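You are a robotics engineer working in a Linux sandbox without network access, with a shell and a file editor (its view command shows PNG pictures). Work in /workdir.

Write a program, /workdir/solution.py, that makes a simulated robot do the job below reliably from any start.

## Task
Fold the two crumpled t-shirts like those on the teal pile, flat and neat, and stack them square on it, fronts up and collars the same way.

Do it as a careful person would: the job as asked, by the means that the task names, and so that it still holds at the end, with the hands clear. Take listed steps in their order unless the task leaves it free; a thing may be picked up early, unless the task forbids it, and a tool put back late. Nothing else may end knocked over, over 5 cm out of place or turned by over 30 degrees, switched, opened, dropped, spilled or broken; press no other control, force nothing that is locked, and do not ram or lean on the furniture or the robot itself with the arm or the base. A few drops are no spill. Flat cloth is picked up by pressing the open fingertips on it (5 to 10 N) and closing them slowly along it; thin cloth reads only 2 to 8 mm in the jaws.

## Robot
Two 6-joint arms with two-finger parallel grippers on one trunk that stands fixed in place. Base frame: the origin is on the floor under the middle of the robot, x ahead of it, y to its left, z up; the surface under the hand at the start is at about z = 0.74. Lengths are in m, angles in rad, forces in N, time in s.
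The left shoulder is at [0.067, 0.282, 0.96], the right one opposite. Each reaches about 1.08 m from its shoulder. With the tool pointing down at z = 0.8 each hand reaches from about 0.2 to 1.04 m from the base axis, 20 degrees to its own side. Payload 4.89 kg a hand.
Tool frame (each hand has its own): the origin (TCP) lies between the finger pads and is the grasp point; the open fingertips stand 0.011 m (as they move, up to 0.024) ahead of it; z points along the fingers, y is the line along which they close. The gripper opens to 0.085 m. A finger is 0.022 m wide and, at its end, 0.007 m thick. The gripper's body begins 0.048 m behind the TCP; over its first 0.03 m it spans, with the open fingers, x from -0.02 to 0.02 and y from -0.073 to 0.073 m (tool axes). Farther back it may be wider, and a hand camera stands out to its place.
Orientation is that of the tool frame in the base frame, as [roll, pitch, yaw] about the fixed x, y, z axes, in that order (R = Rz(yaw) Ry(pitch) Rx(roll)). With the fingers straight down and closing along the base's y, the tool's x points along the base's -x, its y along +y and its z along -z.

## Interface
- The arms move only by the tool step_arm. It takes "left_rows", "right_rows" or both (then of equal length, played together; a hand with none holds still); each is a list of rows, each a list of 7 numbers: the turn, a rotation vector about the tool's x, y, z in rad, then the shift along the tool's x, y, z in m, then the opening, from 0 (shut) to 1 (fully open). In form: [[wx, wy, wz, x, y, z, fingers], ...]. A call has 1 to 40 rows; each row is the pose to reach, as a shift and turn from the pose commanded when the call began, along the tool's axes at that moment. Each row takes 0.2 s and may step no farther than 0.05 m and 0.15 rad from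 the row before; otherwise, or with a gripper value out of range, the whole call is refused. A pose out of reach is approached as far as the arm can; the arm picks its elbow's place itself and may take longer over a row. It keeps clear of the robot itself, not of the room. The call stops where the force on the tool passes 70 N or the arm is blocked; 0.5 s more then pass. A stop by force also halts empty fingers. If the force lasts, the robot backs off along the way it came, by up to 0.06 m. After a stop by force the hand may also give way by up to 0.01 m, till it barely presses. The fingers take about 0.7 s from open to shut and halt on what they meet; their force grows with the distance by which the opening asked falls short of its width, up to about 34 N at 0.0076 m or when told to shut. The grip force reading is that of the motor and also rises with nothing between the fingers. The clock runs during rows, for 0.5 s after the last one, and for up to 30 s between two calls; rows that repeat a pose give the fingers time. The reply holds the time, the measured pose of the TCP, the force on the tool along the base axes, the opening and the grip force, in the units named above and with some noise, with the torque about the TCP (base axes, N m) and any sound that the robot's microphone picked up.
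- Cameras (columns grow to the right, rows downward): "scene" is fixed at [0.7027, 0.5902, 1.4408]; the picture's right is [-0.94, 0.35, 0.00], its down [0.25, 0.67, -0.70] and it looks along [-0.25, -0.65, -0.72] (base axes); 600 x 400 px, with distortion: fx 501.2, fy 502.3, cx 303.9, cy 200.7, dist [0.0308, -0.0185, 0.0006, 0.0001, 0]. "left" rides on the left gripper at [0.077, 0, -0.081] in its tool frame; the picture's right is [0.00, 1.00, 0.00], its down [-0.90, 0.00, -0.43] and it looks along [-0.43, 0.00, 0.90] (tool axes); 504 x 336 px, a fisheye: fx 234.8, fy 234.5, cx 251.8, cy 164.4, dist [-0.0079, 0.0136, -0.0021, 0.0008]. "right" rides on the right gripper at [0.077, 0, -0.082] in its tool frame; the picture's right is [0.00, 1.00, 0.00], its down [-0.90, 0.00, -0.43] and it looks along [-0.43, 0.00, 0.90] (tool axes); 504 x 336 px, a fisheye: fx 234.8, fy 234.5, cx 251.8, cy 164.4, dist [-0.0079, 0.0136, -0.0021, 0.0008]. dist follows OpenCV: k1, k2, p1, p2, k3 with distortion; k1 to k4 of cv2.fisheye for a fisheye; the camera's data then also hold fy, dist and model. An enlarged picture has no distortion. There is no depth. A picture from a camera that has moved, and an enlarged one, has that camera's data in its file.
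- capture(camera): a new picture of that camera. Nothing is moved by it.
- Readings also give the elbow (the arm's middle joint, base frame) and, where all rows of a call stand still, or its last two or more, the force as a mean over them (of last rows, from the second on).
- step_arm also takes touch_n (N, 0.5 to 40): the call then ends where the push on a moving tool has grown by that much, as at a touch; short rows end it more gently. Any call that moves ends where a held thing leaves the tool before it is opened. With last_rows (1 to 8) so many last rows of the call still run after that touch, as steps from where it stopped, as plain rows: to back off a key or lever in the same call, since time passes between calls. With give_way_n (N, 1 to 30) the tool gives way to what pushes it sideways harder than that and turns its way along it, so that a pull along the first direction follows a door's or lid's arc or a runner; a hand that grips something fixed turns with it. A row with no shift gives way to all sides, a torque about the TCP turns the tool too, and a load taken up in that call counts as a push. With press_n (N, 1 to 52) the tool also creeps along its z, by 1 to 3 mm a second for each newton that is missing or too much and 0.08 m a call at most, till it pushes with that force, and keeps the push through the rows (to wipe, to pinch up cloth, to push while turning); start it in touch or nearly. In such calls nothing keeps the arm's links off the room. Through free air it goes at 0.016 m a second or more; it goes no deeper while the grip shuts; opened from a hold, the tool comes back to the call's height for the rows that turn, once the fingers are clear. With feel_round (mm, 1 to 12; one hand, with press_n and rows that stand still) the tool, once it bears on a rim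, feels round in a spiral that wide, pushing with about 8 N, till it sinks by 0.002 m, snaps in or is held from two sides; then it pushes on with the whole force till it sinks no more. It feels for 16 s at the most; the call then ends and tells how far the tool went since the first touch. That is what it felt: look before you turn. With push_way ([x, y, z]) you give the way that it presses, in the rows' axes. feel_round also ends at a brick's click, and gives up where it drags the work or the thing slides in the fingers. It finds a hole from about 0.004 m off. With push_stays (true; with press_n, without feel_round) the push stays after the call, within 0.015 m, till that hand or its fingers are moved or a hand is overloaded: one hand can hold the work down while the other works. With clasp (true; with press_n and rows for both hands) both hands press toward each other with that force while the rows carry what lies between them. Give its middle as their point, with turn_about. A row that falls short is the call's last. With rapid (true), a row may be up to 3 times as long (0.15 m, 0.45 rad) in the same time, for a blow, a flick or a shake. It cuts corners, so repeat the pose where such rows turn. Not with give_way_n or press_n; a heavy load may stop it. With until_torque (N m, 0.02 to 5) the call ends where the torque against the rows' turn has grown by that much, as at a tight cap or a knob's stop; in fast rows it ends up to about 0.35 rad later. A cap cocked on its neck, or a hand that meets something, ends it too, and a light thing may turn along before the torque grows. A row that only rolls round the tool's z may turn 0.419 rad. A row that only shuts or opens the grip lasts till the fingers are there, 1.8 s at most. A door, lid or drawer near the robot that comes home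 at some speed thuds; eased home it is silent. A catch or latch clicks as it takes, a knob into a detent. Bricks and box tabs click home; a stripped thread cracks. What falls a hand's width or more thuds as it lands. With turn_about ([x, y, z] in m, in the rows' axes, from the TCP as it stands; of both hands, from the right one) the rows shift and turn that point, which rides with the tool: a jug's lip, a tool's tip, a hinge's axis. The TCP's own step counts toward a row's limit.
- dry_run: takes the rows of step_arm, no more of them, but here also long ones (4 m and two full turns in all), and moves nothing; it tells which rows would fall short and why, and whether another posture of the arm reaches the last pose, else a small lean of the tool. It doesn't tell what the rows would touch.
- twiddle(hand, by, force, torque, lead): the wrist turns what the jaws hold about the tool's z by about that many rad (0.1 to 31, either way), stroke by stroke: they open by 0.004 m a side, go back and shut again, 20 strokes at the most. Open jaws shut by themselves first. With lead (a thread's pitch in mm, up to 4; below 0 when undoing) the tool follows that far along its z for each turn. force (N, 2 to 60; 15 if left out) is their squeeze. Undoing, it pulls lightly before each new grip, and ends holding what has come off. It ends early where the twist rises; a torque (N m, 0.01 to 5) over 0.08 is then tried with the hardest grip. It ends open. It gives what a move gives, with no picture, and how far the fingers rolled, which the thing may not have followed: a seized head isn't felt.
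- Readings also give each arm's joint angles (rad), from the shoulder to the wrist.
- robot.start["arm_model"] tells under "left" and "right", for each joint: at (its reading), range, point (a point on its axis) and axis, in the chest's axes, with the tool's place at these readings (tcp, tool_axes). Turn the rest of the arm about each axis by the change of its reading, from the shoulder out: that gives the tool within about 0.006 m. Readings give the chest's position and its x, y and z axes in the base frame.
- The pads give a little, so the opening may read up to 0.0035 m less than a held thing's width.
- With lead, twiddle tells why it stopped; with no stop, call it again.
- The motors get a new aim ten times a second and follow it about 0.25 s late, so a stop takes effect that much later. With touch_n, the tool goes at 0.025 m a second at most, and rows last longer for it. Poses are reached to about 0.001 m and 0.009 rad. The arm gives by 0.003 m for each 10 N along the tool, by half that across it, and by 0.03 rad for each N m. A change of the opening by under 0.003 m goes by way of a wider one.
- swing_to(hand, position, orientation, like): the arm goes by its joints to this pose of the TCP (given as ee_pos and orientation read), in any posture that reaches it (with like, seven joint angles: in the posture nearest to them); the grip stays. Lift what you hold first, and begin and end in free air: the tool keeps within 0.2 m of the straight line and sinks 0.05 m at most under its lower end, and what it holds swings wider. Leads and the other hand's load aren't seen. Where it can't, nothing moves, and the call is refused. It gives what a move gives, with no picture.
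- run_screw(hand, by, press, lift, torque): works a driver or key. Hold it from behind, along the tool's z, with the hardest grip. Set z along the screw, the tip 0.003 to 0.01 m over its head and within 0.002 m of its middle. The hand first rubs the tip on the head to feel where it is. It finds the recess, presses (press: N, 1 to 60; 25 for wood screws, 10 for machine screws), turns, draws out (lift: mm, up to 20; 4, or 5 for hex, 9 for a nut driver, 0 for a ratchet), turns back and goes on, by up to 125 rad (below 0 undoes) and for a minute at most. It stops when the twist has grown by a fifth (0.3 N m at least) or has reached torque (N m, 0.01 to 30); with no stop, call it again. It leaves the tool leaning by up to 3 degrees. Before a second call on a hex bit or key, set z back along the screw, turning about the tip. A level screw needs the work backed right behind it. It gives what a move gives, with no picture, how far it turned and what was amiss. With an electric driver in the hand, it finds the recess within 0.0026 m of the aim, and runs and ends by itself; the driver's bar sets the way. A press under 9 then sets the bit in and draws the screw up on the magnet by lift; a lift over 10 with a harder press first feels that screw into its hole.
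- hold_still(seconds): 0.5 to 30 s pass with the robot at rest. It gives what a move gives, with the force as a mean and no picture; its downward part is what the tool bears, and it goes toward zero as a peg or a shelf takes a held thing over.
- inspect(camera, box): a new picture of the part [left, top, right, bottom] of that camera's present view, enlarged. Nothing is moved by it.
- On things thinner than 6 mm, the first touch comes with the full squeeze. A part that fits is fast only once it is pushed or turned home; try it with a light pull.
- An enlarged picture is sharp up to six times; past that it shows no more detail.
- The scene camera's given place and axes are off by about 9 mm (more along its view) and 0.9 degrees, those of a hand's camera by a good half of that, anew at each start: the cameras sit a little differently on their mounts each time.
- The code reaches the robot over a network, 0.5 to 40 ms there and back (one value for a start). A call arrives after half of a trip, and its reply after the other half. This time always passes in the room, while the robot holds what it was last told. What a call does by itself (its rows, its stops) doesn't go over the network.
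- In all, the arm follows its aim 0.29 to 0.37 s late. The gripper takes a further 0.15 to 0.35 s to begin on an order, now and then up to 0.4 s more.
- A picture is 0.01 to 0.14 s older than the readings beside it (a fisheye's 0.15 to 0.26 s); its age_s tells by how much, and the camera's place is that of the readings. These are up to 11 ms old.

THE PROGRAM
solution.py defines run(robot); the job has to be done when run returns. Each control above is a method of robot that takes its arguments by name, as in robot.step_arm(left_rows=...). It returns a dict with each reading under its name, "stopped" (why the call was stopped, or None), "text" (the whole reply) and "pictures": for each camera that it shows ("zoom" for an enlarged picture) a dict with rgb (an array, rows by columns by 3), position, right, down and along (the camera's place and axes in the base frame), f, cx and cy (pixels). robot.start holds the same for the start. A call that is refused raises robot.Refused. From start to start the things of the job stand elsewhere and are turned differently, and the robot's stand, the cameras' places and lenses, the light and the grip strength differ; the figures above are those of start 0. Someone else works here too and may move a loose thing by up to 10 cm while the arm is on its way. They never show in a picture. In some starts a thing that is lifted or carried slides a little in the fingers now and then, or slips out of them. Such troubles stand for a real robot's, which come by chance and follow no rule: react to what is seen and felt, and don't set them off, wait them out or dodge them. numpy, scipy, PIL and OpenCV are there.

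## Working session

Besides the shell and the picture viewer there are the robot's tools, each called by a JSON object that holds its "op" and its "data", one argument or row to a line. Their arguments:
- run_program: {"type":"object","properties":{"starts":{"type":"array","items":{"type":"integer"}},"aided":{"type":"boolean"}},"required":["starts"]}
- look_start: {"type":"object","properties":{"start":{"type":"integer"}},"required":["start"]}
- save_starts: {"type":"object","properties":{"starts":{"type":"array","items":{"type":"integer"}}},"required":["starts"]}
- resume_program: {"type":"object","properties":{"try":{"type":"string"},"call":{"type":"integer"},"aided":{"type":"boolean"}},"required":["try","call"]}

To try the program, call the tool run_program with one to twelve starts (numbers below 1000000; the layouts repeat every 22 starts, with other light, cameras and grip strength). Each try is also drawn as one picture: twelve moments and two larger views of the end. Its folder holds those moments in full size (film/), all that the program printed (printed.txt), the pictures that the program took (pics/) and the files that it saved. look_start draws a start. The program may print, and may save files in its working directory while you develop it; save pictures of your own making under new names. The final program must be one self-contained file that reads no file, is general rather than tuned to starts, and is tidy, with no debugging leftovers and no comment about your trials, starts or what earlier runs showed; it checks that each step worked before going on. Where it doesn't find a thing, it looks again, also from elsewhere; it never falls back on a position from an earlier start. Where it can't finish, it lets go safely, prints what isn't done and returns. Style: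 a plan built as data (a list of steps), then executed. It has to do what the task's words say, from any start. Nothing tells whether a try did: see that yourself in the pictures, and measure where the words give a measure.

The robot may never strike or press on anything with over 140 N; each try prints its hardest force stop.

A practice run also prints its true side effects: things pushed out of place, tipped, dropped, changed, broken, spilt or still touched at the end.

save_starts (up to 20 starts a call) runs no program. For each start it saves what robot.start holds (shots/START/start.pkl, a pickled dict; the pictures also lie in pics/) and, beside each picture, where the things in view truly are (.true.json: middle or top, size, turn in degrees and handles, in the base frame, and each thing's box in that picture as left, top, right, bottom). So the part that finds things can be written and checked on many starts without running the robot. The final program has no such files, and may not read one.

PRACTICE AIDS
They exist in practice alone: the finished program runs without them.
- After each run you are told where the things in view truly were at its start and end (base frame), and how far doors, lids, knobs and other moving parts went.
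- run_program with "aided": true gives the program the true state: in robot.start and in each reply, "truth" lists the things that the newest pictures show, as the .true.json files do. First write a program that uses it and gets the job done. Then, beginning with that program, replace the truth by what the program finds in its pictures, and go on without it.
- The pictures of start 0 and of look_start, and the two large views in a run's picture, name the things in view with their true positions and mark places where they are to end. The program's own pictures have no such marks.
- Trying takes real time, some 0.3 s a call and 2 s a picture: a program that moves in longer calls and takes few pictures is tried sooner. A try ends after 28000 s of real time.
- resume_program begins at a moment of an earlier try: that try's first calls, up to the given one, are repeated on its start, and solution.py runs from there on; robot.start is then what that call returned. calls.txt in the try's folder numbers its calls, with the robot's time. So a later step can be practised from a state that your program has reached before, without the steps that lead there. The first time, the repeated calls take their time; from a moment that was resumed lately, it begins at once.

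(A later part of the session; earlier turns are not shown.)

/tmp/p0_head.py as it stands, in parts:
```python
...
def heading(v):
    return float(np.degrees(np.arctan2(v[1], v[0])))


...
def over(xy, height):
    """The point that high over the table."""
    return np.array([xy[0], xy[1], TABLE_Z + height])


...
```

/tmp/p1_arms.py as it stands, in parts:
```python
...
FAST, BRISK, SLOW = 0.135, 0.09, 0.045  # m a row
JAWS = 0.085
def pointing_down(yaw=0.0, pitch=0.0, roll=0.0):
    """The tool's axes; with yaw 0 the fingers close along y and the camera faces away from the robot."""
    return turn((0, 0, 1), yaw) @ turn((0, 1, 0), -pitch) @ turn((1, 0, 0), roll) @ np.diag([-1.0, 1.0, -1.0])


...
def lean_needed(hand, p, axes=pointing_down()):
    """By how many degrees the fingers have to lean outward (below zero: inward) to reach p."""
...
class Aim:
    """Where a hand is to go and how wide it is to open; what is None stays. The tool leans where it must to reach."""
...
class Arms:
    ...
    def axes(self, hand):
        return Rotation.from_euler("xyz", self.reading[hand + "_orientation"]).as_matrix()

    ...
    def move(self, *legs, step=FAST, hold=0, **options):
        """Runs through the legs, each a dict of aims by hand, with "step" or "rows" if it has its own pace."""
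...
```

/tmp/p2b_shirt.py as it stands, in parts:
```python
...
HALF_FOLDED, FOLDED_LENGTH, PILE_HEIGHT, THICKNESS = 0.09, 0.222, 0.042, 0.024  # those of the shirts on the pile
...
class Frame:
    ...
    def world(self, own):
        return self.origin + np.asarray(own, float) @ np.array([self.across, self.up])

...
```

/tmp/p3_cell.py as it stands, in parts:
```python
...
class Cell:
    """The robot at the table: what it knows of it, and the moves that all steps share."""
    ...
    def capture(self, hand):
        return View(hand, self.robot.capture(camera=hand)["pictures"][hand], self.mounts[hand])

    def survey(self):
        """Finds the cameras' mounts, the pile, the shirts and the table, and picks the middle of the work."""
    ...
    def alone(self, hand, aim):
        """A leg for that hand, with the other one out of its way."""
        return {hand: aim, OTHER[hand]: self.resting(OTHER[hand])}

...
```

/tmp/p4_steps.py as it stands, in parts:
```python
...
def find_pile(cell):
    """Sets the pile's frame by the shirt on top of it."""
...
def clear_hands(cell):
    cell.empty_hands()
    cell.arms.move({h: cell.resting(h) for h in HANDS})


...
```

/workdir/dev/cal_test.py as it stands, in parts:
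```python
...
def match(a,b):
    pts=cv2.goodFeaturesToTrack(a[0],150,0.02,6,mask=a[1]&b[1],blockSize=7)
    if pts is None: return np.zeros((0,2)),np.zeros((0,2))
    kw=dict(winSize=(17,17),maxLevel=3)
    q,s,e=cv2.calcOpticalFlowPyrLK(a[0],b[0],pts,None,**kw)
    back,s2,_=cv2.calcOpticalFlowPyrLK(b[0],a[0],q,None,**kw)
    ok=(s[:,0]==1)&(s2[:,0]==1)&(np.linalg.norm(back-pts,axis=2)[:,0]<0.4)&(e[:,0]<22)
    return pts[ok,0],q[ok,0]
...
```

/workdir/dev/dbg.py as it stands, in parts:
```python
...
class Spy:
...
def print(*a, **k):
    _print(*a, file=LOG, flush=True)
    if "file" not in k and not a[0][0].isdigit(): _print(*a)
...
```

```bash
cd /workdir; for r in 010 011 012; do echo == $r; grep -n -A25 '^def run' runs/${r}_start0/solution.py | tail -n 40 | cut -c1-220; grep -E 'look|measure|variant|V ' runs/${r}_start0/log.txt | cut -c1-260; done; ls runs/010_start0 runs/011_start0 runs/012_start0 | head -120
```

```text
== 010
953:def run(robot):
954-    c = restore(robot); colour = "orange"
955-    V = dict(end="fold", u=0.062, depth=0.03, force=8, beyond=0.0, drag=0.015, tilt=30, bow=1.2, open=0.036)
956-    s = peek(c, colour, 0.014); f = fit_package(s, Frame((0.812, 0.072), direction(-1.7))); measure(c, s, f)
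957-    pile = Frame((0.592, -0.336), direction(1.0))
958-    transport1(c, colour, s, f, pile, 0.042, V)
959-    report(c, colour, pile, 0.056)
[c1 139s/547] look o01 orange [0.698 0.074] area 0.0372 len 0.269 True open 0.26 top 0.778 [[0.802, 0.036, 0.749], [0.795, 0.1, 0.751], [0.705, 0.021, 0.748], [0.706, 0.108, 0.761]] [0.804, 0.075, 0.742]
[c1 139s/547] measure [0.816 0.071] -1.2 0.001 hem [-0.221, -0.224, -0.222] sides [[0.091, 0.09, 0.092, 0.0, 0.0], [-0.092, -0.091, -0.089, 0.0, 0.0]] top [-0.013, -0.014, -0.019, -0.006, -0.02]  |l [0.45, 0.504, 0.361] F[-0.1, 0.2, 0.0] o0.0243 |r [0.701, 0.0
[c13 158s/916] look o02 orange [ 0.48  -0.323] area 0.0390 len 0.276 True open 0.27 top 0.825 [[0.539, -0.274, 0.787], [0.572, -0.377, 0.793], [0.514, -0.268, 0.811], [0.488, -0.358, 0.786]] [0.581, -0.328, 0.783]
[c13 158s/916] measure [ 0.592 -0.336] 1.0 0.0 hem [-0.202, -0.22, -0.234] sides [[0.107, 0.106, 0.095, -0.0, -0.0], [-0.069, -0.079, -0.076, -0.0, -0.0]] top [-0.1, -0.001, 0.017, -0.007, -0.009]  |l [0.449, 0.513, 0.36] F[0.3, 0.4, -0.2] o0.0243 |r [0.535, -
== 011
953:def run(robot):
954-    c = restore(robot); colour = "orange"
955-    V = dict(end="collar", u=0.064, depth=0.036, force=8, beyond=0.0, drag=0.015, tilt=30, bow=1.2, open=0.036)
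956-    s = peek(c, colour, 0.014); f = fit_package(s, Frame((0.812, 0.072), direction(-1.7))); measure(c, s, f)
957-    centre = f.world((0, -0.115)); to = c.middle + (0.06, 0)
958-    spin(c, centre, to, 180)
959-    c.places[colour] = to
960-    s = c.look(colour, 0.42, 0.014, "left"); f = fit_package(s, Frame(to - 0.115 * f.up, -f.up)); measure(c, s, f)
961-    pile = Frame((0.592, -0.336), direction(1.0))
962-    transport(c, colour, s, f, pile, 0.042, V)
963-    report(c, colour, pile, 0.056)
[c1 139s/14] look o01 orange [0.698 0.074] area 0.0372 len 0.269 True open 0.26 top 0.778 [[0.802, 0.036, 0.749], [0.795, 0.1, 0.751], [0.705, 0.021, 0.748], [0.706, 0.108, 0.761]] [0.804, 0.075, 0.742]
[c1 139s/14] measure [0.816 0.071] -1.2 0.001 hem [-0.22, -0.224, -0.222] sides [[0.091, 0.09, 0.092, 0.0, 0.0], [-0.092, -0.091, -0.089, 0.0, 0.0]] top [-0.012, -0.014, -0.019, -0.006, -0.02]  |l [0.45, 0.504, 0.361] F[-0.1, 0.2, 0.0] o0.0243 |r [0.701, 0.022
[c6 151s/269] look o02 orange [0.637 0.107] area 0.0368 len 0.264 True open 0.26 top 0.776 [[0.54, 0.158, 0.748], [0.54, 0.095, 0.752], [0.638, 0.157, 0.747], [0.625, 0.072, 0.76]] [0.531, 0.122, 0.742]
[c6 151s/269] measure [0.523 0.131] 168.4 0.0015 hem [-0.221, -0.223, -0.221] sides [[0.09, 0.088, 0.09, -0.0, -0.0], [-0.09, -0.089, -0.088, -0.0, -0.0]] top [-0.014, -0.014, -0.015, -0.004, -0.018]  |l [0.675, 0.089, 0.299] F[-1.1, -0.8, -0.5] o0.0852 |r [0.
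[c22 174s/745] look o03 orange [ 0.46 -0.35] area 0.0423 len 0.268 True open 0.29 top 0.837 [[0.561, -0.292, 0.801], [0.559, -0.368, 0.793], [0.396, -0.392, 0.819], [0.454, -0.375, 0.807]] [0.469, -0.457, 0.801]
[c22 174s/745] measure [ 0.592 -0.336] 1.0 0.0 hem [-0.237, -0.265, -0.195] sides [[0.091, 0.092, 0.068, -0.0, -0.0], [-0.099, -0.12, -0.117, -0.0, -0.0]] top [-0.028, -0.027, -0.021, -0.018, -0.019]  |l [0.45, 0.512, 0.358] F[-0.1, 0.0, 0.5] o0.0365 |r [0.512
== 012
953:def run(robot):
954-    c = restore(robot); colour = "orange"
955-    V = dict(end="fold", u=0.066, depth=0.028, force=7, beyond=0.0, drag=0.02, tilt=dict(left=25, right=0), bow=1.2, open=0.036)
956-    s = peek(c, colour, 0.014); f = fit_package(s, Frame((0.812, 0.072), direction(-1.7))); measure(c, s, f)
957-    pile = Frame((0.368, -0.34), direction(181.0))
958-    transport(c, colour, s, f, pile, 0.042, V)
959-    report(c, colour, pile, 0.056)
[c1 139s/11] look o01 orange [0.698 0.074] area 0.0372 len 0.269 True open 0.26 top 0.778 [[0.802, 0.036, 0.749], [0.795, 0.1, 0.751], [0.705, 0.021, 0.748], [0.706, 0.108, 0.761]] [0.804, 0.075, 0.742]
[c1 139s/11] measure [0.816 0.071] -1.2 0.001 hem [-0.22, -0.224, -0.222] sides [[0.091, 0.09, 0.092, 0.0, 0.0], [-0.092, -0.091, -0.089, 0.0, 0.0]] top [-0.012, -0.014, -0.019, -0.006, -0.02]  |l [0.45, 0.504, 0.361] F[-0.1, 0.2, 0.0] o0.0243 |r [0.701, 0.022
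[c18 160s/338] look o02 orange [ 0.486 -0.342] area 0.0401 len 0.275 True open 0.28 top 0.827 [[0.438, -0.399, 0.783], [0.456, -0.293, 0.785], [0.462, -0.4, 0.809], [0.477, -0.308, 0.788]] [0.367, -0.344, 0.779]
[c18 160s/338] measure [ 0.368 -0.34 ] -179.0 0.0 hem [-0.221, -0.236, -0.232] sides [[0.094, 0.097, 0.089, -0.0, -0.0], [-0.082, -0.089, -0.082, -0.0, -0.0]] top [-0.038, 0.007, -0.005, -0.002, -0.015]  |l [0.452, 0.512, 0.359] F[-0.9, 0.5, -0.3] o0.0364 |r [
runs/010_start0:
c01.pkl
c02.pkl
calls.txt
film
film.png
k01.png
k02.png
k03.png
k04.png
k05.png
log.txt
o01.png
o02.png
o03.png
pics
printed.txt
solution.py
v01.pkl
v02.pkl

runs/011_start0:
c01.pkl
c02.pkl
c03.pkl
calls.txt
film
film.png
k01.png
k02.png
k03.png
k04.png
k05.png
k06.png
k07.png
log.txt
o01.png
o02.png
o03.png
o04.png
pics
printed.txt
solution.py
v01.pkl
v02.pkl
v03.pkl

runs/012_start0:
c01.pkl
c02.pkl
calls.txt
film
film.png
k01.png
k02.png
k03.png
k04.png
k05.png
k06.png
k07.png
k08.png
log.txt
o01.png
o02.png
o03.png
pics
printed.txt
solution.py
v01.pkl
v02.pkl
```

```bash
cd /workdir; cat > /tmp/mm.py <<'E'
import cv2,numpy as np,glob
rows=[]
for r in ('011','012'):
    fs=sorted(glob.glob(f'runs/{r}_start0/k*.png'))
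    ims=[cv2.resize(cv2.imread(f)[40:330,200:600],(480,348)) for f in fs][-5:]
    o=cv2.imread(sorted(glob.glob(f'runs/{r}_start0/o*.png'))[-1]); ims.append(cv2.resize(o,(371,348)))
    rows.append(np.hstack(ims))
cv2.imwrite('m.png',np.vstack(rows))
E
python3 /tmp/mm.py; cat runs/011_start0/log.txt | cut -c1-230
```

```text
[c1 139s/14] look o01 orange [0.698 0.074] area 0.0372 len 0.269 True open 0.26 top 0.778 [[0.802, 0.036, 0.749], [0.795, 0.1, 0.751], [0.705, 0.021, 0.748], [0.706, 0.108, 0.761]] [0.804, 0.075, 0.742]
[c1 139s/14] measure [0.816 0.071] -1.2 0.001 hem [-0.22, -0.224, -0.222] sides [[0.091, 0.09, 0.092, 0.0, 0.0], [-0.092, -0.091, -0.089, 0.0, 0.0]] top [-0.012, -0.014, -0.019, -0.006, -0.02]  |l [0.45, 0.504, 0.361] F[-0.1, 0.2,
[c2 142s/37] over  |l [0.702, 0.085, 0.004] F[0.5, -0.3, 2.7] o0.0708 |r [0.452, -0.328, 0.362] F[0.4, 0.6, -0.3] o0.085
[c3 148s/228] spun  |l [0.628, 0.093, 0.002] F[0.7, -1.1, 4.0] o0.0708 |r [0.452, -0.329, 0.362] F[-0.1, -0.1, 0.2] o0.085
[c6 151s/269] look o02 orange [0.637 0.107] area 0.0368 len 0.264 True open 0.26 top 0.776 [[0.54, 0.158, 0.748], [0.54, 0.095, 0.752], [0.638, 0.157, 0.747], [0.625, 0.072, 0.76]] [0.531, 0.122, 0.742]
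[c6 151s/269] measure [0.523 0.131] 168.4 0.0015 hem [-0.221, -0.223, -0.221] sides [[0.09, 0.088, 0.09, -0.0, -0.0], [-0.09, -0.089, -0.088, -0.0, -0.0]] top [-0.014, -0.014, -0.015, -0.004, -0.018]  |l [0.675, 0.089, 0.299] F[-1
[c7 154s/290] over {'left': (array([0.562, 0.188]), -102), 'right': (array([0.529, 0.064]), 78)}  |l [0.561, 0.189, 0.009] F[-0.7, 0.4, 0.7] o0.0485 |r [0.527, 0.066, 0.011] F[-0.4, 0.1, 0.3] o0.0488
[c8 158s/433] pinched  |l [0.585, 0.183, 0.008] F[-1.3, 1.4, 7.3] o0.0044 |r [0.554, 0.06, 0.007] F[-2.7, -1.1, 11.9] o0.0044
[c11 161s/532] carried  |l [0.74, 0.152, 0.272] F[-0.1, 0.6, -0.1] o0.0044 |r [0.708, 0.029, 0.27] F[-0.1, 0.2, -0.5] o0.0044
[c11 161s/532] scene hanging  |l [0.74, 0.152, 0.272] F[-0.1, 0.6, -0.1] o0.0044 |r [0.708, 0.029, 0.27] F[-0.1, 0.2, -0.5] o0.0044
[c13 164s/602] carried  |l [0.355, -0.274, 0.263] F[0.3, 0.4, -0.7] o0.0044 |r [0.355, -0.404, 0.267] F[-0.8, 0.2, -0.7] o0.0044
[c13 164s/602] scene over pile  |l [0.355, -0.274, 0.263] F[0.3, 0.4, -0.7] o0.0044 |r [0.355, -0.404, 0.267] F[-0.8, 0.2, -0.7] o0.0044
[c15 167s/682] carried  |l [0.538, -0.273, 0.056] F[0.3, -0.3, -0.1] o0.0044 |r [0.547, -0.402, 0.053] F[0.7, 0.0, 2.1] o0.0044
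[c15 167s/682] laid  |l [0.538, -0.273, 0.056] F[0.3, -0.3, -0.1] o0.0044 |r [0.547, -0.402, 0.053] F[0.7, 0.0, 2.1] o0.0044
[c22 174s/745] look o03 orange [ 0.46 -0.35] area 0.0423 len 0.268 True open 0.29 top 0.837 [[0.561, -0.292, 0.801], [0.559, -0.368, 0.793], [0.396, -0.392, 0.819], [0.454, -0.375, 0.807]] [0.469, -0.457, 0.801]
[c22 174s/745] draw o04 orange [ 0.46 -0.35] area 0.0423 len 0.268 True open 0.29 top 0.837 [[0.561, -0.292, 0.801], [0.559, -0.368, 0.793], [0.396, -0.392, 0.819], [0.454, -0.375, 0.807]] [0.469, -0.457, 0.801]
[c22 174s/745] measure [ 0.592 -0.336] 1.0 0.0 hem [-0.237, -0.265, -0.195] sides [[0.091, 0.092, 0.068, -0.0, -0.0], [-0.099, -0.12, -0.117, -0.0, -0.0]] top [-0.028, -0.027, -0.021, -0.018, -0.019]  |l [0.45, 0.512, 0.358] F[-0.
[c22 174s/745] scene  |l [0.45, 0.512, 0.358] F[-0.1, 0.0, 0.5] o0.0365 |r [0.512, -0.351, 0.27] F[-0.1, -0.4, 0.5] o0.0853
```

View /workdir/m.png

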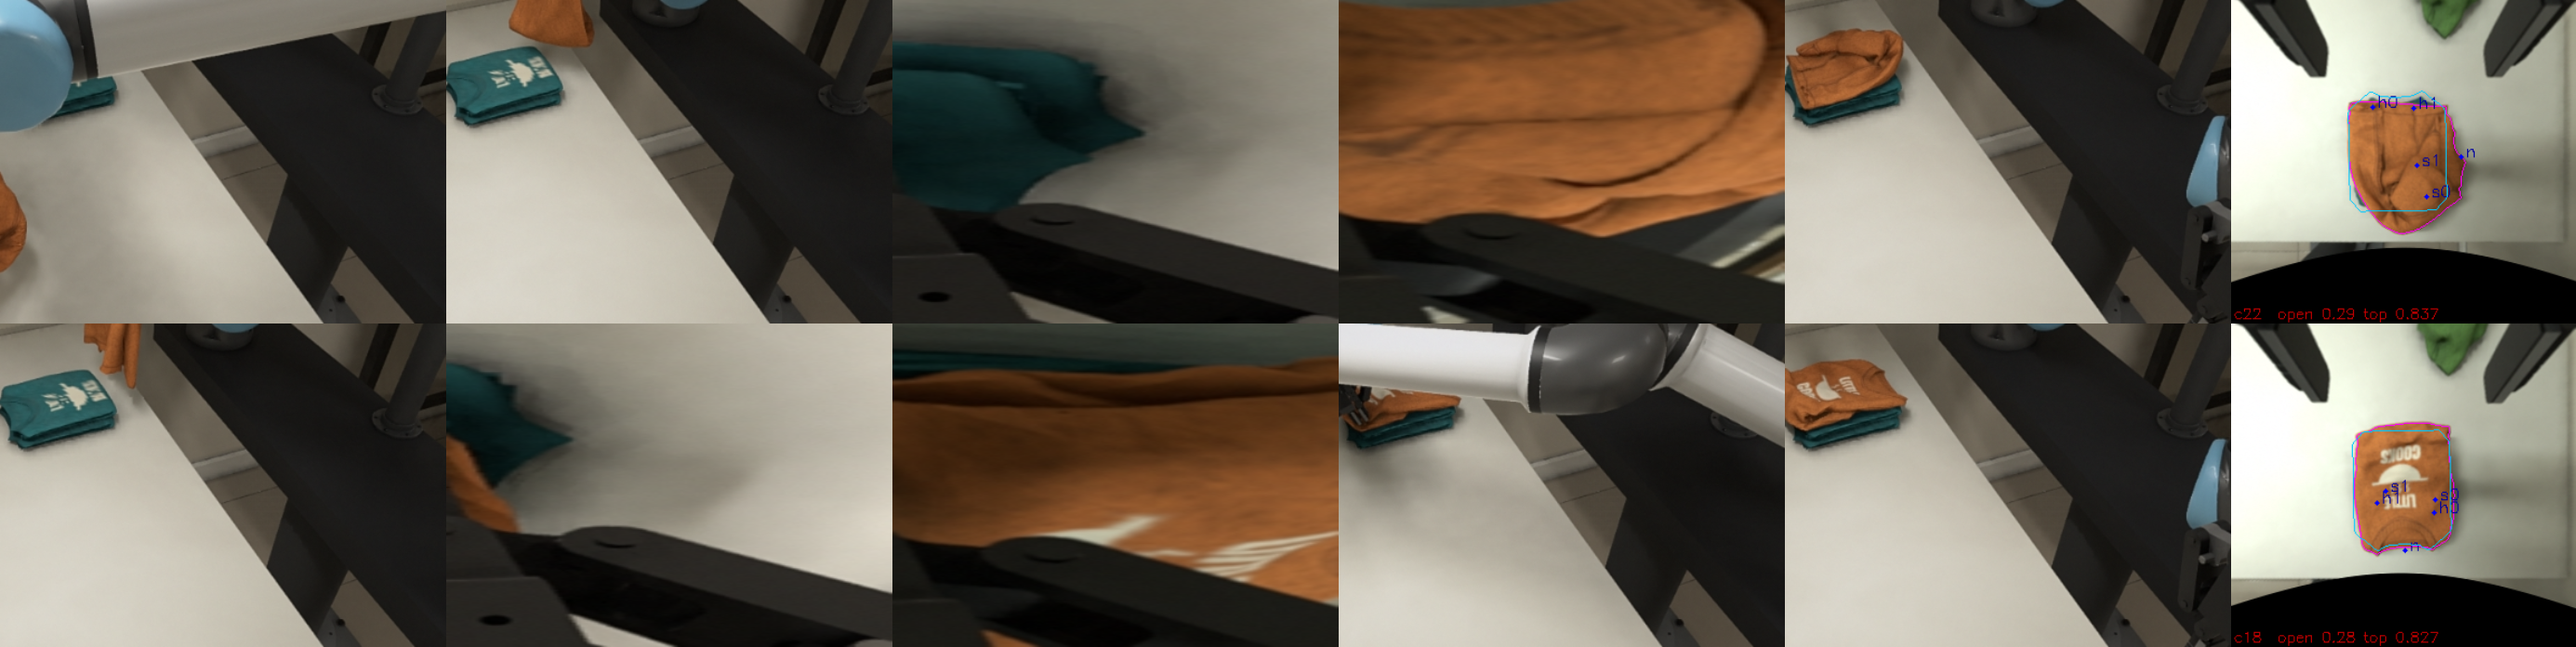

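```bash
cd /workdir; cat > dev/g1.py <<'E'
def push(cell, shift, level):
    arms, pile = cell.arms, cell.pile
    way = np.sign(shift) * pile.across
    start = pile.world((0, -0.118)) - (HALF_FOLDED + 0.045) * way
    yaw = heading(pile.up) + 90
    arms.move(cell.alone("right", Aim(over(start, 0.16), yaw, 25 * np.sign(shift) * 1, 0, JAWS)), {"step": SLOW, "right": Aim(over(start, level))}, hold=1)
    cell.note("down", arms.axes("right")[:, 2].round(2))
    arms.move({"right": Aim(over(start + 0.07 * way, level))}, step=SLOW, touch_n=8)
    cell.note("touched")
    if arms.reading["stopped"]: return
    arms.move({"right": Aim(over(start + (0.04 + abs(shift)) * way, level))}, step=0.015)
    cell.note("pushed"); cell.note("scene")
    arms.move({"right": Aim(over(start + abs(shift) * way, level + 0.02))}, {"right": Aim(over(start + abs(shift) * way, 0.16))}, step=SLOW)
    cell.places["teal"] = cell.places["teal"] + abs(shift) * way

def run(robot):
    cell = Cell(Spy(robot)); cell.survey(); find_pile(cell); print(str(cell.robot.truth))
    push(cell, 0.10, 0.004); find_pile(cell); print(str(robot.capture(camera="scene").get("truth")))
    push(cell, -0.10, 0.004); find_pile(cell); print(str(robot.capture(camera="scene").get("truth")))
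    clear_hands(cell)
E
dev/build.sh dev/dbg.py dev/g1.py; python3 - <<'E'
import sys; exec(open('/workdir/dev/p0_head.py').read()); exec(open('/workdir/dev/p1_arms.py').read())
print(pointing_down(90,25,0)[:,2], pointing_down(-90,25,0)[:,2])
for xy in [(0.68,-0.54),(0.68,-0.34),(0.68,-0.30),(0.63,-0.385),(0.58,-0.39),(0.53,-0.49),(0.48,-0.49),(0.48,-0.44),(0.38,-0.54),(0.53,-0.39),(0.58,-0.24)]:
    print(xy,[round(lean_needed('left',over((xy[0]+a,xy[1]+0.066),z))) for a,z in ((0.13,0.27),(0.152,0.27),(-0.078,0.07))])
E
```

```text
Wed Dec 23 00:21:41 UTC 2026
[ 6.63944621e-13  4.22618262e-01 -9.06307787e-01] [ 6.63944621e-13 -4.22618262e-01 -9.06307787e-01]
(0.68, -0.54) [80, 80, 38]
(0.68, -0.34) [38, 43, 0]
(0.68, -0.3) [31, 36, 0]
(0.63, -0.385) [37, 42, 0]
(0.58, -0.39) [30, 33, 0]
(0.53, -0.49) [42, 46, 7]
(0.48, -0.49) [34, 38, 3]
(0.48, -0.44) [25, 28, 0]
(0.38, -0.54) [33, 35, 6]
(0.53, -0.39) [23, 26, 0]
(0.58, -0.24) [8, 11, 0]
```

{"op": "run_program", "data": {
  "starts": [14],
  "aided": true
}}

```text
start 14: the program ran to its end; ended at 44 s after 34 calls; force stops 0; side effects: none; picture: runs/021_start14/film.png
truly, at the start (base frame, m): orange t-shirt middle [0.794, 0.023, 0.774], its own corners (two of the hem, then the upper outer ends) [[0.709, 0.022, 0.742], [0.782, 0.028, 0.741], [0.823, -0.083, 0.741], [0.744, 0.096, 0.741]], the middle of its top edge [0.869, -0.008, 0.745], 19% lying open; green t-shirt middle [0.879, -0.287, 0.778], its own corners (two of the hem, then the upper outer ends) [[0.858, -0.329, 0.741], [0.856, -0.276, 0.742], [0.917, -0.21, 0.749], [0.911, -0.353, 0.741]], the middle of its top edge [0.873, -0.256, 0.813], 17% lying open; folded class t-shirt middle [0.68, -0.539, 0.771], turned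 -89.0 degrees; folded class t-shirt middle [0.69, -0.535, 0.75], turned -91.0 degrees
truly, at the end (base frame, m): orange t-shirt middle [0.794, 0.023, 0.774], its own corners (two of the hem, then the upper outer ends) [[0.709, 0.022, 0.742], [0.782, 0.028, 0.741], [0.823, -0.083, 0.741], [0.744, 0.096, 0.741]], the middle of its top edge [0.869, -0.008, 0.745], 19% lying open; green t-shirt middle [0.879, -0.287, 0.778], its own corners (two of the hem, then the upper outer ends) [[0.858, -0.329, 0.741], [0.856, -0.276, 0.742], [0.917, -0.21, 0.749], [0.911, -0.353, 0.741]], the middle of its top edge [0.873, -0.256, 0.813], 17% lying open; folded class t-shirt middle [0.672, -0.541, 0.771], turned -92.0 degrees
name': 'green t-shirt', 'centre': [0.879, -0.287, 0.778], 'corners': [[0.807, -0.226, 0.75], [0.846, -0.371, 0.746], [0.957, -0.347, 0.75], [0.928, -0.2, 0.757]], 'top_z': 0.865, 'own_corners': [[0.858, -0.329, 0.741], [0.856, -0.276, 0.742], [0.917, -0.21, 0.749], [0.911, -0.353, 0.741]], 'lies_open': 0.17, 'neck': [0.873, -0.256, 0.813]}, 'folded': {'name': 'folded class t-shirt', 'centre': [0.69, -0.535, 0.75], 'size': [0.189, 0.229, 0.021], 'yaw': -91.0, 'tilt': 0, 'foot_top_z': [0.738, 0.762]}}
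[{'name': 'orange t-shirt', 'centre': [0.794, 0.023, 0.774], 'corners': [[0.764, -0.062, 0.745], [0.862, -0.073, 0.755], [0.843, 0.093, 0.749], [0.727, 0.112, 0.751]], 'top_z': 0.852, 'own_corners': [[0.709, 0.022, 0.742], [0.782, 0.028, 0.741], [0.823, -0.083, 0.741], [0.744, 0.096, 0.741]], 'lies_open': 0.19, 'neck': [0.869, -0.008, 0.745]}, {'name': 'green t-shirt', 'centre': [0.879, -0.287, 0.778], 'corners': [[0.807, -0.226, 0.75], [0.846, -0.371, 0.746], [0.957, -0.347, 0.75], [0.928, -0.2, 0.757]], 'top_z': 0.865, 'own_corners': [[0.858, -0.329, 0.741], [0.856, -0.276, 0.742], [0.917, -0.21, 0.749], [0.911, -0.353, 0.741]], 'lies_open': 0.17, 'neck': [0.873, -0.256, 0.813]}, {'name': 'folded class t-shirt', 'centre': [0.674, -0.439, 0.771], 'size': [0.189, 0.229, 0.021], 'yaw': -88.0, 'tilt': 0, 'foot_top_z': [0.761, 0.782]}, {'name': 'folded class t-shirt', 'centre': [0.687, -0.459, 0.75], 'size': [0.189, 0.229, 0.021], 'yaw': -92.0, 'tilt': 0, 'foot_top_z': [0.738, 0.762]}]
[{'name': 'orange t-shirt', 'centre': [0.794, 0.023, 0.774], 'corners': [[0.764, -0.062, 0.745], [0.862, -0.073, 0.755], [0.843, 0.093, 0.749], [0.727, 0.112, 0.751]], 'top_z': 0.852, 'own_corners': [[0.709, 0.022, 0.742], [0.782, 0.028, 0.741], [0.823, -0.083, 0.741], [0.744, 0.096, 0.741]], 'lies_open': 0.19, 'neck': [0.869, -0.008, 0.745]}, {'name': 'green t-shirt', 'centre': [0.879, -0.287, 0.778], 'corners': [[0.807, -0.226, 0.75], [0.846, -0.371, 0.746], [0.957, -0.347, 0.75], [0.928, -0.2, 0.757]], 'top_z': 0.865, 'own_corners': [[0.858, -0.329, 0.741], [0.856, -0.276, 0.742], [0.917, -0.21, 0.749], [0.911, -0.353, 0.741]], 'lies_open': 0.17, 'neck': [0.873, -0.256, 0.813]}, {'name': 'folded class t-shirt', 'centre': [0.672, -0.541, 0.771], 'size': [0.189, 0.229, 0.021], 'yaw': -92.0,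 'tilt': 0, 'foot_top_z': [0.761, 0.782]}, {'name': 'folded class t-shirt', 'centre': [0.69, -0.524, 0.75], 'size': [0.189, 0.229, 0.021], 'yaw': -90.0, 'tilt': 0, 'foot_top_z': [0.738, 0.762]}]
```

```bash
cd /workdir; cat runs/021_start14/log.txt | cut -c1-230; python3 - <<'E'
import cv2,numpy as np,glob
fs=sorted(glob.glob('runs/021_start14/k*.png'))+[sorted(glob.glob('runs/021_start14/film/*.png'))[-1]]
ims=[cv2.resize(cv2.imread(f),(600,400)) for f in fs]
os=[cv2.resize(cv2.imread(f),(600,562)) for f in sorted(glob.glob('runs/021_start14/o*.png'))]
cv2.imwrite('m.png',np.vstack([np.hstack(ims),np.hstack(os)]))
E
```

```text
[c15 9s/32] survey {'teal': array([ 0.69054733, -0.48846343]), 'green': array([ 0.88302599, -0.2855737 ]), 'orange': array([0.79024223, 0.0169915 ])} {'near': 0.486, 'far': 1.184, 'left': 0.6460000000000001} [0.731 0.   ] [ 0.7915
[c17 20s/39] look o01 teal [ 0.679 -0.537] area 0.0358 len 0.250 True  None None
[c17 20s/39] pile [ 0.794 -0.534] 1.1 0.0029  |l [0.451, 0.418, 0.36] F[-0.4, 0.7, 1.3] o0.0849 |r [0.735, -0.483, 0.301] F[-0.6, 0.5, 0.2] o0.0852
{'orange': {'name': 'orange t-shirt', 'centre': [0.794, 0.023, 0.774], 'corners': [[0.764, -0.062, 0.745], [0.862, -0.073, 0.755], [0.843, 0.093, 0.749], [0.727, 0.112, 0.751]], 'top_z': 0.852, 'own_corners': [[0.709, 0.022, 0.742
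[c18 22s/41] down [-0.01  0.42 -0.91]  |l [0.45, 0.42, 0.359] F[0.5, -0.4, -0.5] o0.0849 |r [0.687, -0.677, 0.004] F[-0.3, 0.1, 0.0] o0.0852
[c19 26s/44] touched  |l [0.45, 0.42, 0.359] F[-0.4, 0.8, 0.2] o0.0849 |r [0.676, -0.605, 0.005] F[0.1, -2.6, 3.6] o0.0852
[c20 28s/48] pushed  |l [0.449, 0.42, 0.359] F[0.1, -0.1, 0.2] o0.0849 |r [0.677, -0.534, 0.009] F[0.4, -6.4, 13.3] o0.0869
[c20 28s/48] scene  |l [0.449, 0.42, 0.359] F[0.1, -0.1, 0.2] o0.0849 |r [0.677, -0.534, 0.009] F[0.4, -6.4, 13.3] o0.0869
[c22 29s/0] STOP stopped in row 3 (right hand): the held thing left the tool; the commanded pose is now the measured one [0.4495, 0.4199, 1.1234] [0.6775, -0.5738, 0.7796]
[c24 31s/53] look o02 teal [ 0.674 -0.443] area 0.0372 len 0.255 True  None None
[c24 31s/53] pile [ 0.789 -0.443] 0.4 0.0037  |l [0.45, 0.42, 0.359] F[0.4, -0.1, -0.7] o0.0849 |r [0.726, -0.434, 0.3] F[-0.3, -0.6, 0.2] o0.0853
[{'name': 'orange t-shirt', 'centre': [0.794, 0.023, 0.774], 'corners': [[0.764, -0.062, 0.745], [0.862, -0.073, 0.755], [0.843, 0.093, 0.749], [0.727, 0.112, 0.751]], 'top_z': 0.852, 'own_corners': [[0.709, 0.022, 0.742], [0.782,
[c25 34s/56] down [ 0.   -0.43 -0.9 ]  |l [0.449, 0.419, 0.361] F[-0.7, -0.3, 0.1] o0.0849 |r [0.672, -0.31, 0.004] F[1.0, 0.4, 0.0] o0.0853
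[c26 37s/59] touched  |l [0.449, 0.419, 0.361] F[-0.8, -0.7, 0.1] o0.0849 |r [0.672, -0.38, 0.005] F[-1.0, 1.8, 1.5] o0.0853
[c27 39s/63] pushed  |l [0.449, 0.42, 0.361] F[0.6, 0.2, 0.5] o0.0849 |r [0.672, -0.446, 0.008] F[0.0, 5.5, 13.6] o0.0878
[c27 39s/63] scene  |l [0.449, 0.42, 0.361] F[0.6, 0.2, 0.5] o0.0849 |r [0.672, -0.446, 0.008] F[0.0, 5.5, 13.6] o0.0878
[c29 40s/0] STOP stopped in row 3 (right hand): the held thing left the tool; the commanded pose is now the measured one [0.4488, 0.4193, 1.1246] [0.6687, -0.4051, 0.7799]
[c31 42s/68] look o03 teal [ 0.674 -0.536] area 0.0380 len 0.261 True  None None
[c31 42s/69] pile [ 0.788 -0.533] 1.0 0.0037  |l [0.451, 0.42, 0.36] F[-0.3, -0.1, 0.4] o0.0849 |r [0.726, -0.542, 0.301] F[-0.7, 0.1, 0.6] o0.0854
[{'name': 'orange t-shirt', 'centre': [0.794, 0.023, 0.774], 'corners': [[0.764, -0.062, 0.745], [0.862, -0.073, 0.755], [0.843, 0.093, 0.749], [0.727, 0.112, 0.751]], 'top_z': 0.852, 'own_corners': [[0.709, 0.022, 0.742], [0.782,
```

View /workdir/m.png

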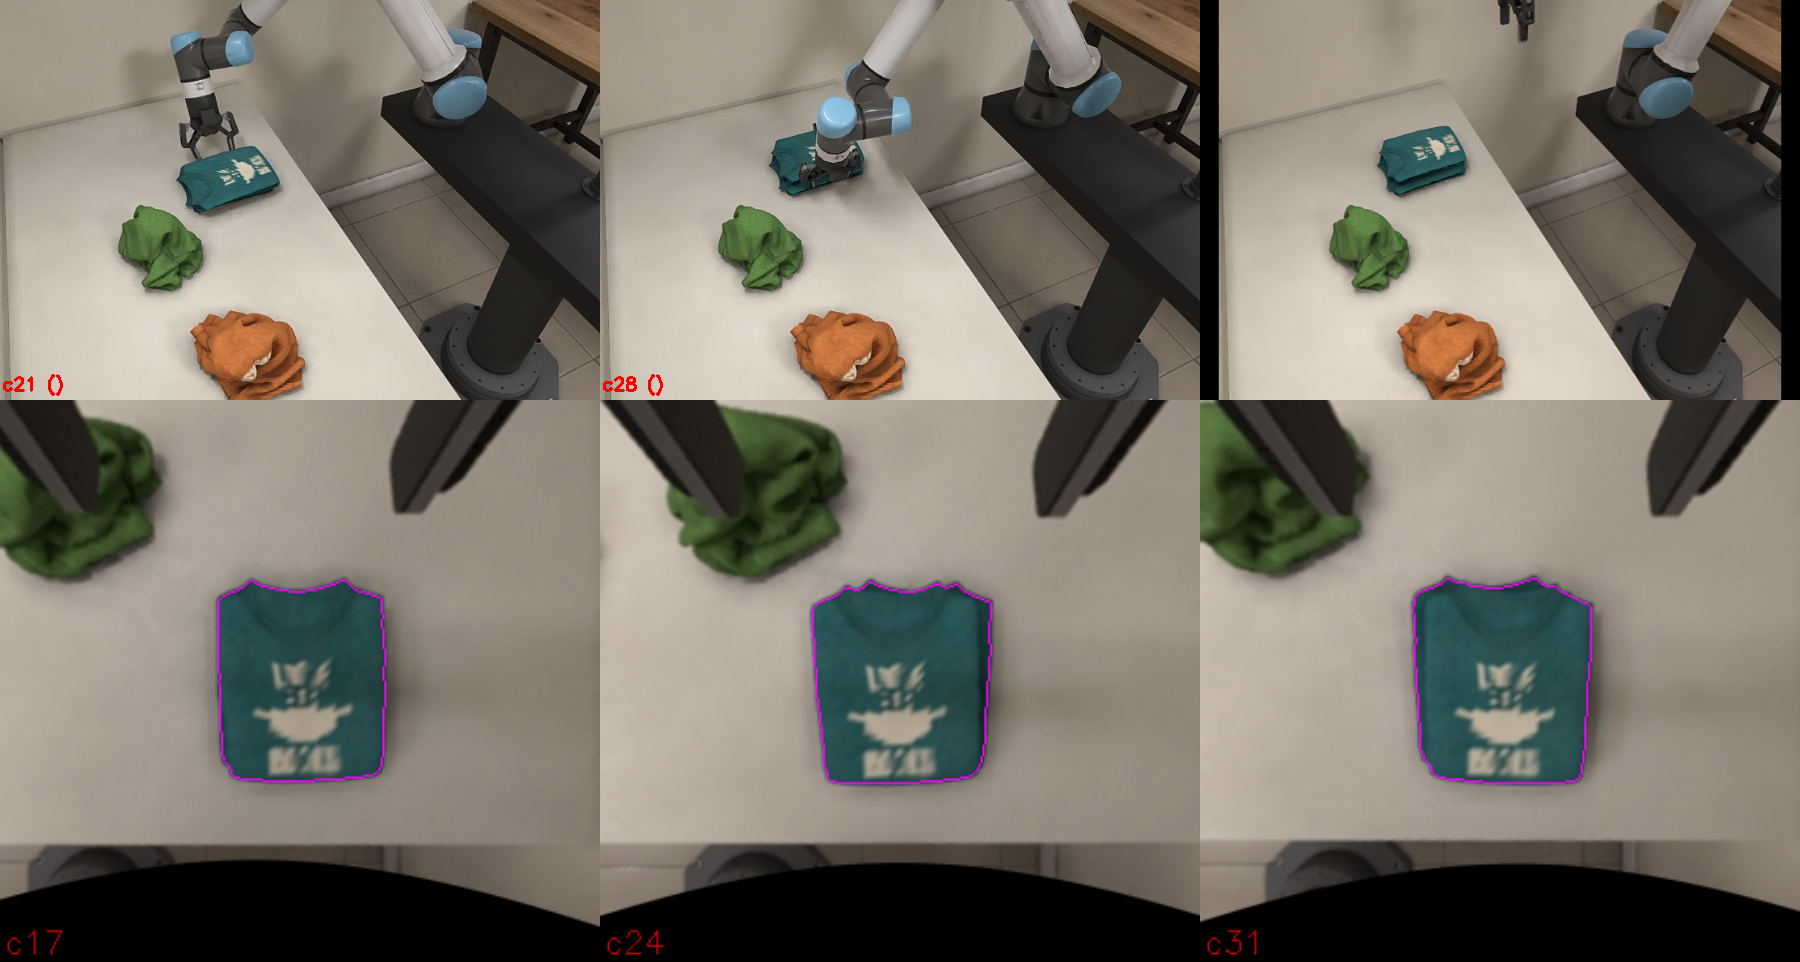

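```bash
cd /workdir; for s in 25 27 35 36 40; do echo == $s; grep -n -A9 'lay the first shirt on the pile' runs/020_start$s/log.txt | cut -c1-210; done; grep -h -B3 -A3 'did not get' runs/020_start*/log.txt | cut -c1-260; nproc
```

```text
== 25
68:172 s: lay the first shirt on the pile
69-[c87 174s/1198] look o11 green [0.481 0.006] area 0.0378 len 0.272 True open 0.27 top 0.774 [[0.366, 0.048, 0.742], [0.375, -0.016, 0.743], [0.469, -0.055, 0.755], [0.487, 0.059, 0.755]] [0.388, 0.017, 0.742
70-[c87 174s/1198] package [0.38 0.01] 176.9 0.0009 low [-0.206, -0.207, -0.206] sides [[0.091, 0.092, 0.09], [-0.092, -0.09, -0.092]] top [0.013, 0.014, -0.002, 0.001, 0.001]
71-[c89 176s/1201] look o12 teal [ 0.389 -0.438] area 0.0290 len 0.251 True  None None
72-[c89 176s/1201] pile [ 0.492 -0.436] 1.2 0.0031  |l [0.449, 0.424, 0.359] F[0.2, 0.3, -0.4] o0.085 |r [0.445, -0.437, 0.303] F[0.2, 0.3, -0.6] o0.0852
73-[c90 179s/1211] over {'left': (array([0.582, 0.066]), array([-93.,   0.,   0.])), 'right': (array([ 0.575, -0.066]), array([87.,  0.,  0.]))}  |l [0.585, 0.059, 0.015] F[-0.1, 0.4, 0.1] o0.0401 |r [0.578, -0
74-[c91 181s/1246] pinched  |l [0.563, 0.066, 0.009] F[1.4, -1.2, 6.5] o0.0051 |r [0.556, -0.065, 0.009] F[1.4, 0.7, 6.4] o0.0051
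75-[c92 185s/1295] carried  |l [0.375, 0.076, 0.332] F[0.3, -0.9, 0.7] o0.0045 |r [0.365, -0.053, 0.33] F[0.5, 0.2, 0.5] o0.005
76-[c93 188s/1324] carried  |l [0.51, -0.37, 0.313] F[0.2, -1.7, -0.7] o0.0045 |r [0.516, -0.504, 0.315] F[-0.4, 1.8, -0.6] o0.005
77-[c94 0s/0] dry left hand would fall short: row 8, 9, 10 (row 8: the arm would meet the other arm; short by 0.034 m and 0.035 rad; another posture of the arm reaches the last pose)
== 27
60:151 s: lay the first shirt on the pile
61-[c77 153s/1036] look o10 green [0.475 0.003] area 0.0366 len 0.271 True open 0.27 top 0.78 [[0.362, 0.043, 0.748], [0.364, -0.029, 0.742], [0.482, 0.037, 0.753], [0.477, -0.049, 0.757]] [0.386, 0.003, 0.742]
62-[c77 153s/1036] package [0.373 0.003] -179.8 0.0018 low [-0.207, -0.207, -0.203] sides [[0.09, 0.088, 0.091], [-0.087, -0.091, -0.092]] top [0.003, 0.005, -0.002, 0.004, 0.004]
63-[c79 155s/1039] look o11 teal [ 0.374 -0.54 ] area 0.0360 len 0.251 True  None None
64-[c79 155s/1039] pile [ 0.49  -0.537] 1.4 0.0027  |l [0.452, 0.419, 0.36] F[-0.3, -0.1, 0.2] o0.0851 |r [0.441, -0.537, 0.3] F[-0.1, 0.1, -0.3] o0.085
65-[c80 157s/1049] over {'left': (array([0.571, 0.069]), array([-90.,   0.,   0.])), 'right': (array([ 0.568, -0.063]), array([90.,  0.,  0.]))}  |l [0.569, 0.07, 0.009] F[0.2, 0.4, 1.5] o0.0403 |r [0.569, -0.0
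66-[c81 160s/1087] pinched  |l [0.553, 0.068, 0.008] F[1.5, 0.0, 7.8] o0.0068 |r [0.548, -0.063, 0.009] F[0.9, -0.2, 7.0] o0.0063
67-[c82 163s/1125] carried  |l [0.361, 0.067, 0.332] F[-0.1, -0.6, -0.2] o0.0068 |r [0.362, -0.063, 0.331] F[-0.5, -0.8, -0.5] o0.005
68-[c83 166s/1164] carried  |l [0.507, -0.471, 0.316] F[0.4, -1.1, -0.3] o0.0062 |r [0.512, -0.602, 0.315] F[0.4, 1.8, -0.3] o0.005
69-[c84 0s/0] dry left hand would fall short: row 7, 8, 9 (row 7: the arm would meet the other arm; short by 0.034 m and 0.035 rad; no clear posture reaches the last pose from here; it does with the tool turned
== 35
66:152 s: lay the first shirt on the pile
67-[c77 152s/1059] package [0.43  0.148] -177.8 0.0016 low [-0.206, -0.206, -0.205] sides [[0.093, 0.092, 0.089], [-0.092, -0.091, -0.093]] top [0.01, 0.011, 0.007, 0.007, 0.012]
68-[c79 154s/1062] look o11 teal [ 0.578 -0.238] area 0.0358 len 0.251 True  None None
69-[c79 154s/1062] pile [ 0.694 -0.235] 1.2 0.0029  |l [0.448, 0.577, 0.362] F[0.2, 0.6, -0.1] o0.0853 |r [0.631, -0.237, 0.3] F[-0.6, -0.6, 0.2] o0.0854
70-[c80 156s/1072] over {'left': (array([0.625, 0.221]), array([-88.,   0.,   0.])), 'right': (array([0.629, 0.089]), array([92.,  0.,  0.]))}  |l [0.627, 0.222, 0.009] F[-0.1, 0.6, 2.1] o0.0399 |r [0.63, 0.089
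71-[c81 159s/1110] pinched  |l [0.605, 0.221, 0.008] F[1.9, -0.6, 6.5] o0.0064 |r [0.61, 0.09, 0.008] F[1.3, -0.6, 6.9] o0.0061
72-[c82 162s/1152] carried  |l [0.415, 0.212, 0.331] F[0.2, 0.1, -0.6] o0.0064 |r [0.422, 0.082, 0.331] F[-0.1, 0.1, 0.3] o0.0061
73-[c83 165s/1191] carried  |l [0.716, -0.167, 0.313] F[0.9, -0.3, -1.0] o0.0064 |r [0.714, -0.302, 0.314] F[0.4, 0.3, 0.3] o0.0061
74-[c84 165s/1192] route [True, False, False, False]  |l [0.716, -0.167, 0.313] F[0.9, -0.3, -1.0] o0.0064 |r [0.714, -0.302, 0.314] F[0.4, 0.3, 0.3] o0.0061
75-[c85 169s/1241] carried  |l [0.48, -0.175, 0.07] F[0.0, -0.5, 0.8] o0.006 |r [0.483, -0.307, 0.07] F[0.1, 0.7, 0.1] o0.0056
== 36
68:173 s: lay the first shirt on the pile
69-[c85 176s/1232] look o11 green [0.694 0.002] area 0.0363 len 0.261 True open 0.26 top 0.779 [[0.597, 0.036, 0.741], [0.58, -0.021, 0.742], [0.693, -0.043, 0.756], [0.68, 0.065, 0.75]] [0.61, 0.02, 0.742]
70-[c85 176s/1232] package [0.594 0.013] 174.3 0.0028 low [-0.204, -0.209, -0.206] sides [[0.089, 0.087, 0.086], [-0.09, -0.087, -0.083]] top [-0.003, 0.004, -0.001, 0.009, 0.005]
71-[c87 178s/1236] look o12 teal [ 0.675 -0.538] area 0.0359 len 0.251 True  None None
72-[c87 178s/1236] pile [ 0.791 -0.536] 1.1 0.0028  |l [0.448, 0.422, 0.366] F[-0.1, -0.1, -0.9] o0.085 |r [0.737, -0.501, 0.298] F[-0.2, 0.4, 0.6] o0.0851
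73-[c88 180s/1244] over {'right': (array([ 0.794, -0.007]), array([84.,  0.,  0.]))}  |l [0.45, 0.416, 0.355] F[0.3, 0.2, 0.2] o0.085 |r [0.793, -0.007, 0.009] F[0.2, -1.0, 1.9] o0.0407
74-[c89 183s/1275] pinched  |l [0.45, 0.416, 0.356] F[1.0, 0.6, -0.4] o0.085 |r [0.775, -0.006, 0.006] F[1.1, -0.7, 6.0] o0.0037
75-[c90 186s/1313] carried  |l [0.45, 0.416, 0.355] F[-0.4, -0.3, 0.5] o0.085 |r [0.585, 0.015, 0.331] F[1.5, 0.3, -0.5] o0.0037
76-[c91 190s/1336] carried  |l [0.451, 0.416, 0.355] F[0.3, -0.5, -0.7] o0.085 |r [0.81, -0.536, 0.319] F[1.4, 0.0, -0.3] o0.0037
77-[c92 190s/1336] route [True, False, False, False]  |l [0.451, 0.416, 0.355] F[0.3, -0.5, -0.7] o0.085 |r [0.81, -0.536, 0.319] F[1.4, 0.0, -0.3] o0.0037
== 40
107:251 s: lay the first shirt on the pile
108-[c122 251s/2026] package [0.519 0.074] 179.6 0.001 low [-0.206, -0.207, -0.207] sides [[0.091, 0.09, 0.088], [-0.09, -0.091, -0.086]] top [0.008, 0.014, 0.002, 0.012, 0.011]
109-[c124 253s/2031] look o16 teal [ 0.675 -0.339] area 0.0360 len 0.253 True  None None
110-[c124 253s/2032] pile [ 0.791 -0.335] 1.6 0.0027  |l [0.461, 0.477, 0.354] F[-0.4, 0.4, 0.3] o0.0852 |r [0.727, -0.329, 0.294] F[-0.5, -0.8, 0.2] o0.0853
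111-[c125 256s/2051] over {'left': (array([0.717, 0.138]), array([-90.,   0.,   0.])), 'right': (array([0.717, 0.006]), array([90.,  0.,  0.]))}  |l [0.711, 0.136, 0.014] F[1.3, -0.6, 0.6] o0.04 |r [0.72, 0.004
112-[c126 258s/2128] pinched  |l [0.699, 0.138, 0.008] F[1.5, -0.4, 6.2] o0.0059 |r [0.698, 0.007, 0.008] F[1.4, 0.1, 6.5] o0.0069
113-[c127 262s/2200] carried  |l [0.507, 0.136, 0.33] F[0.7, 0.1, -0.4] o0.0059 |r [0.509, 0.008, 0.332] F[-0.6, -0.3, -0.7] o0.0066
114-[c128 265s/2258] carried  |l [0.809, -0.266, 0.313] F[-0.3, -2.8, -0.4] o0.0058 |r [0.813, -0.402, 0.315] F[0.1, 1.9, 1.2] o0.0066
115-[c129 265s/2259] route [True, False, False, False]  |l [0.809, -0.266, 0.313] F[-0.3, -2.8, -0.4] o0.0058 |r [0.813, -0.402, 0.315] F[0.1, 1.9, 1.2] o0.0066
116-[c130 268s/2332] carried  |l [0.58, -0.273, 0.07] F[0.3, -0.2, -0.6] o0.0053 |r [0.581, -0.405, 0.067] F[0.1, 0.1, -0.1] o0.0066
340 s: fold one side of the second shirt
[c164 340s/2975] body [ 0.299 -0.007] -179.9 0.0054 low [-0.426, -0.424, -0.426] sides [[0.156, 0.191, 0.161, 0.157, 0.157], [-0.161, -0.182, -0.156, -0.158, -0.166]] top [-0.016, 0.003, -0.011, -0.002, -0.015]
[c165 343s/2978] over {'left': (array([ 0.442, -0.185]), array([0., 0., 0.])), 'right': (array([ 0.702, -0.153]), array([0., 0., 0.]))}  |l [0.471, -0.149, 0.182] F[0.4, -0.7, -0.2] o0.0385 |r [0.651, -0.2, 0.16] F[-0.2, 0.0, 0.2] o0.0318
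setback: a hand did not get to the cloth
343 s: fold one side of the second shirt
[c167 345s/2982] look o23 orange [ 0.517 -0.007] area 0.1354 len 0.504 True open 0.9 top 0.763 [[0.727, 0.15, 0.742], [0.724, -0.158, 0.747], [0.418, -0.149, 0.741], [0.418, 0.116, 0.741]] [0.307, -0.011, 0.742]
[c167 345s/2982] body [ 0.299 -0.006] 179.9 0.0058 low [-0.426, -0.424, -0.426] sides [[0.159, 0.191, 0.161, 0.157, 0.158], [-0.161, -0.183, -0.156, -0.16, -0.165]] top [-0.015, 0.004, -0.009, -0.002, -0.015]
--
356 s: fold one side of the second shirt
[c165 356s/3058] body [ 0.522 -0.016] -178.7 0.0051 low [-0.425, -0.427, -0.428] sides [[0.162, 0.183, 0.156, 0.156, 0.159], [-0.171, -0.202, -0.161, -0.157, -0.16]] top [-0.006, 0.004, -0.006, 0.004, -0.014]
[c166 359s/3061] over {'left': (array([ 0.67 , -0.185]), array([1., 0., 0.])), 'right': (array([ 0.926, -0.156]), array([1., 0., 0.]))}  |l [0.669, -0.147, 0.159] F[0.0, 0.1, 0.3] o0.038 |r [0.925, -0.156, 0.121] F[-0.1, -0.5, -0.2] o0.0314
setback: a hand did not get to the cloth
359 s: fold one side of the second shirt
[c168 361s/3066] look o24 orange [ 0.737 -0.003] area 0.1384 len 0.497 True open 0.92 top 0.763 [[0.943, 0.161, 0.748], [0.938, -0.154, 0.744], [0.64, -0.138, 0.741], [0.63, 0.148, 0.741]] [0.528, -0.009, 0.742]
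[c168 361s/3066] body [ 0.523 -0.012] -178.9 0.0061 low [-0.426, -0.428, -0.427] sides [[0.163, 0.182, 0.157, 0.159, 0.157], [-0.175, -0.205, -0.164, -0.16, -0.162]] top [-0.004, 0.005, -0.003, 0.006, -0.012]
2
```

```bash
cd /workdir; python3 - <<'E'
import glob,re
import numpy as np
rows=[]
for f in glob.glob('runs/01[789]*/log.txt')+glob.glob('runs/020*/log.txt'):
    L=open(f).read().split('\n'); step=''
    for i,l in enumerate(L):
        if re.match(r'\d+ s: ',l): step=l.split(': ')[1].replace('first ','').replace('second ','')
        if '] over' in l and i+1<len(L) and 'pinched' in L[i+1]:
            for h,a in re.findall(r"'(left|right)': \(array\([^)]*\), array\(\[([^\]]*)\]\)",l):
                a=[float(v) for v in a.split(',')]
                o=float(re.search(r'\|%s .*? o([\d.]+)'%h[0],L[i+1])[1]); rows.append((abs(a[1]),o,step))
for lo,hi in ((0,1),(1,12),(12,22),(22,40)):
    o=np.array([r[1] for r in rows if lo<=r[0]<hi]); print(lo,hi,len(o),(o<0.0015).sum(),np.median(o))
print([r for r in rows if r[0]>=22])
E
```

```text
0 1 194 0 0.004
1 12 9 0 0.0035
12 22 1 0 0.0058
22 40 7 0 0.004
[(25.0, 0.0035, 'fold the shirt in half'), (30.0, 0.0041, 'fold the shirt in half'), (35.0, 0.0036, 'fold the shirt in half'), (25.0, 0.0048, 'lay the shirt flat'), (25.0, 0.0041, 'fold the shirt in half'), (35.0, 0.004, 'fold the shirt in half'), (35.0, 0.0035, 'fold the shirt in half')]
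```

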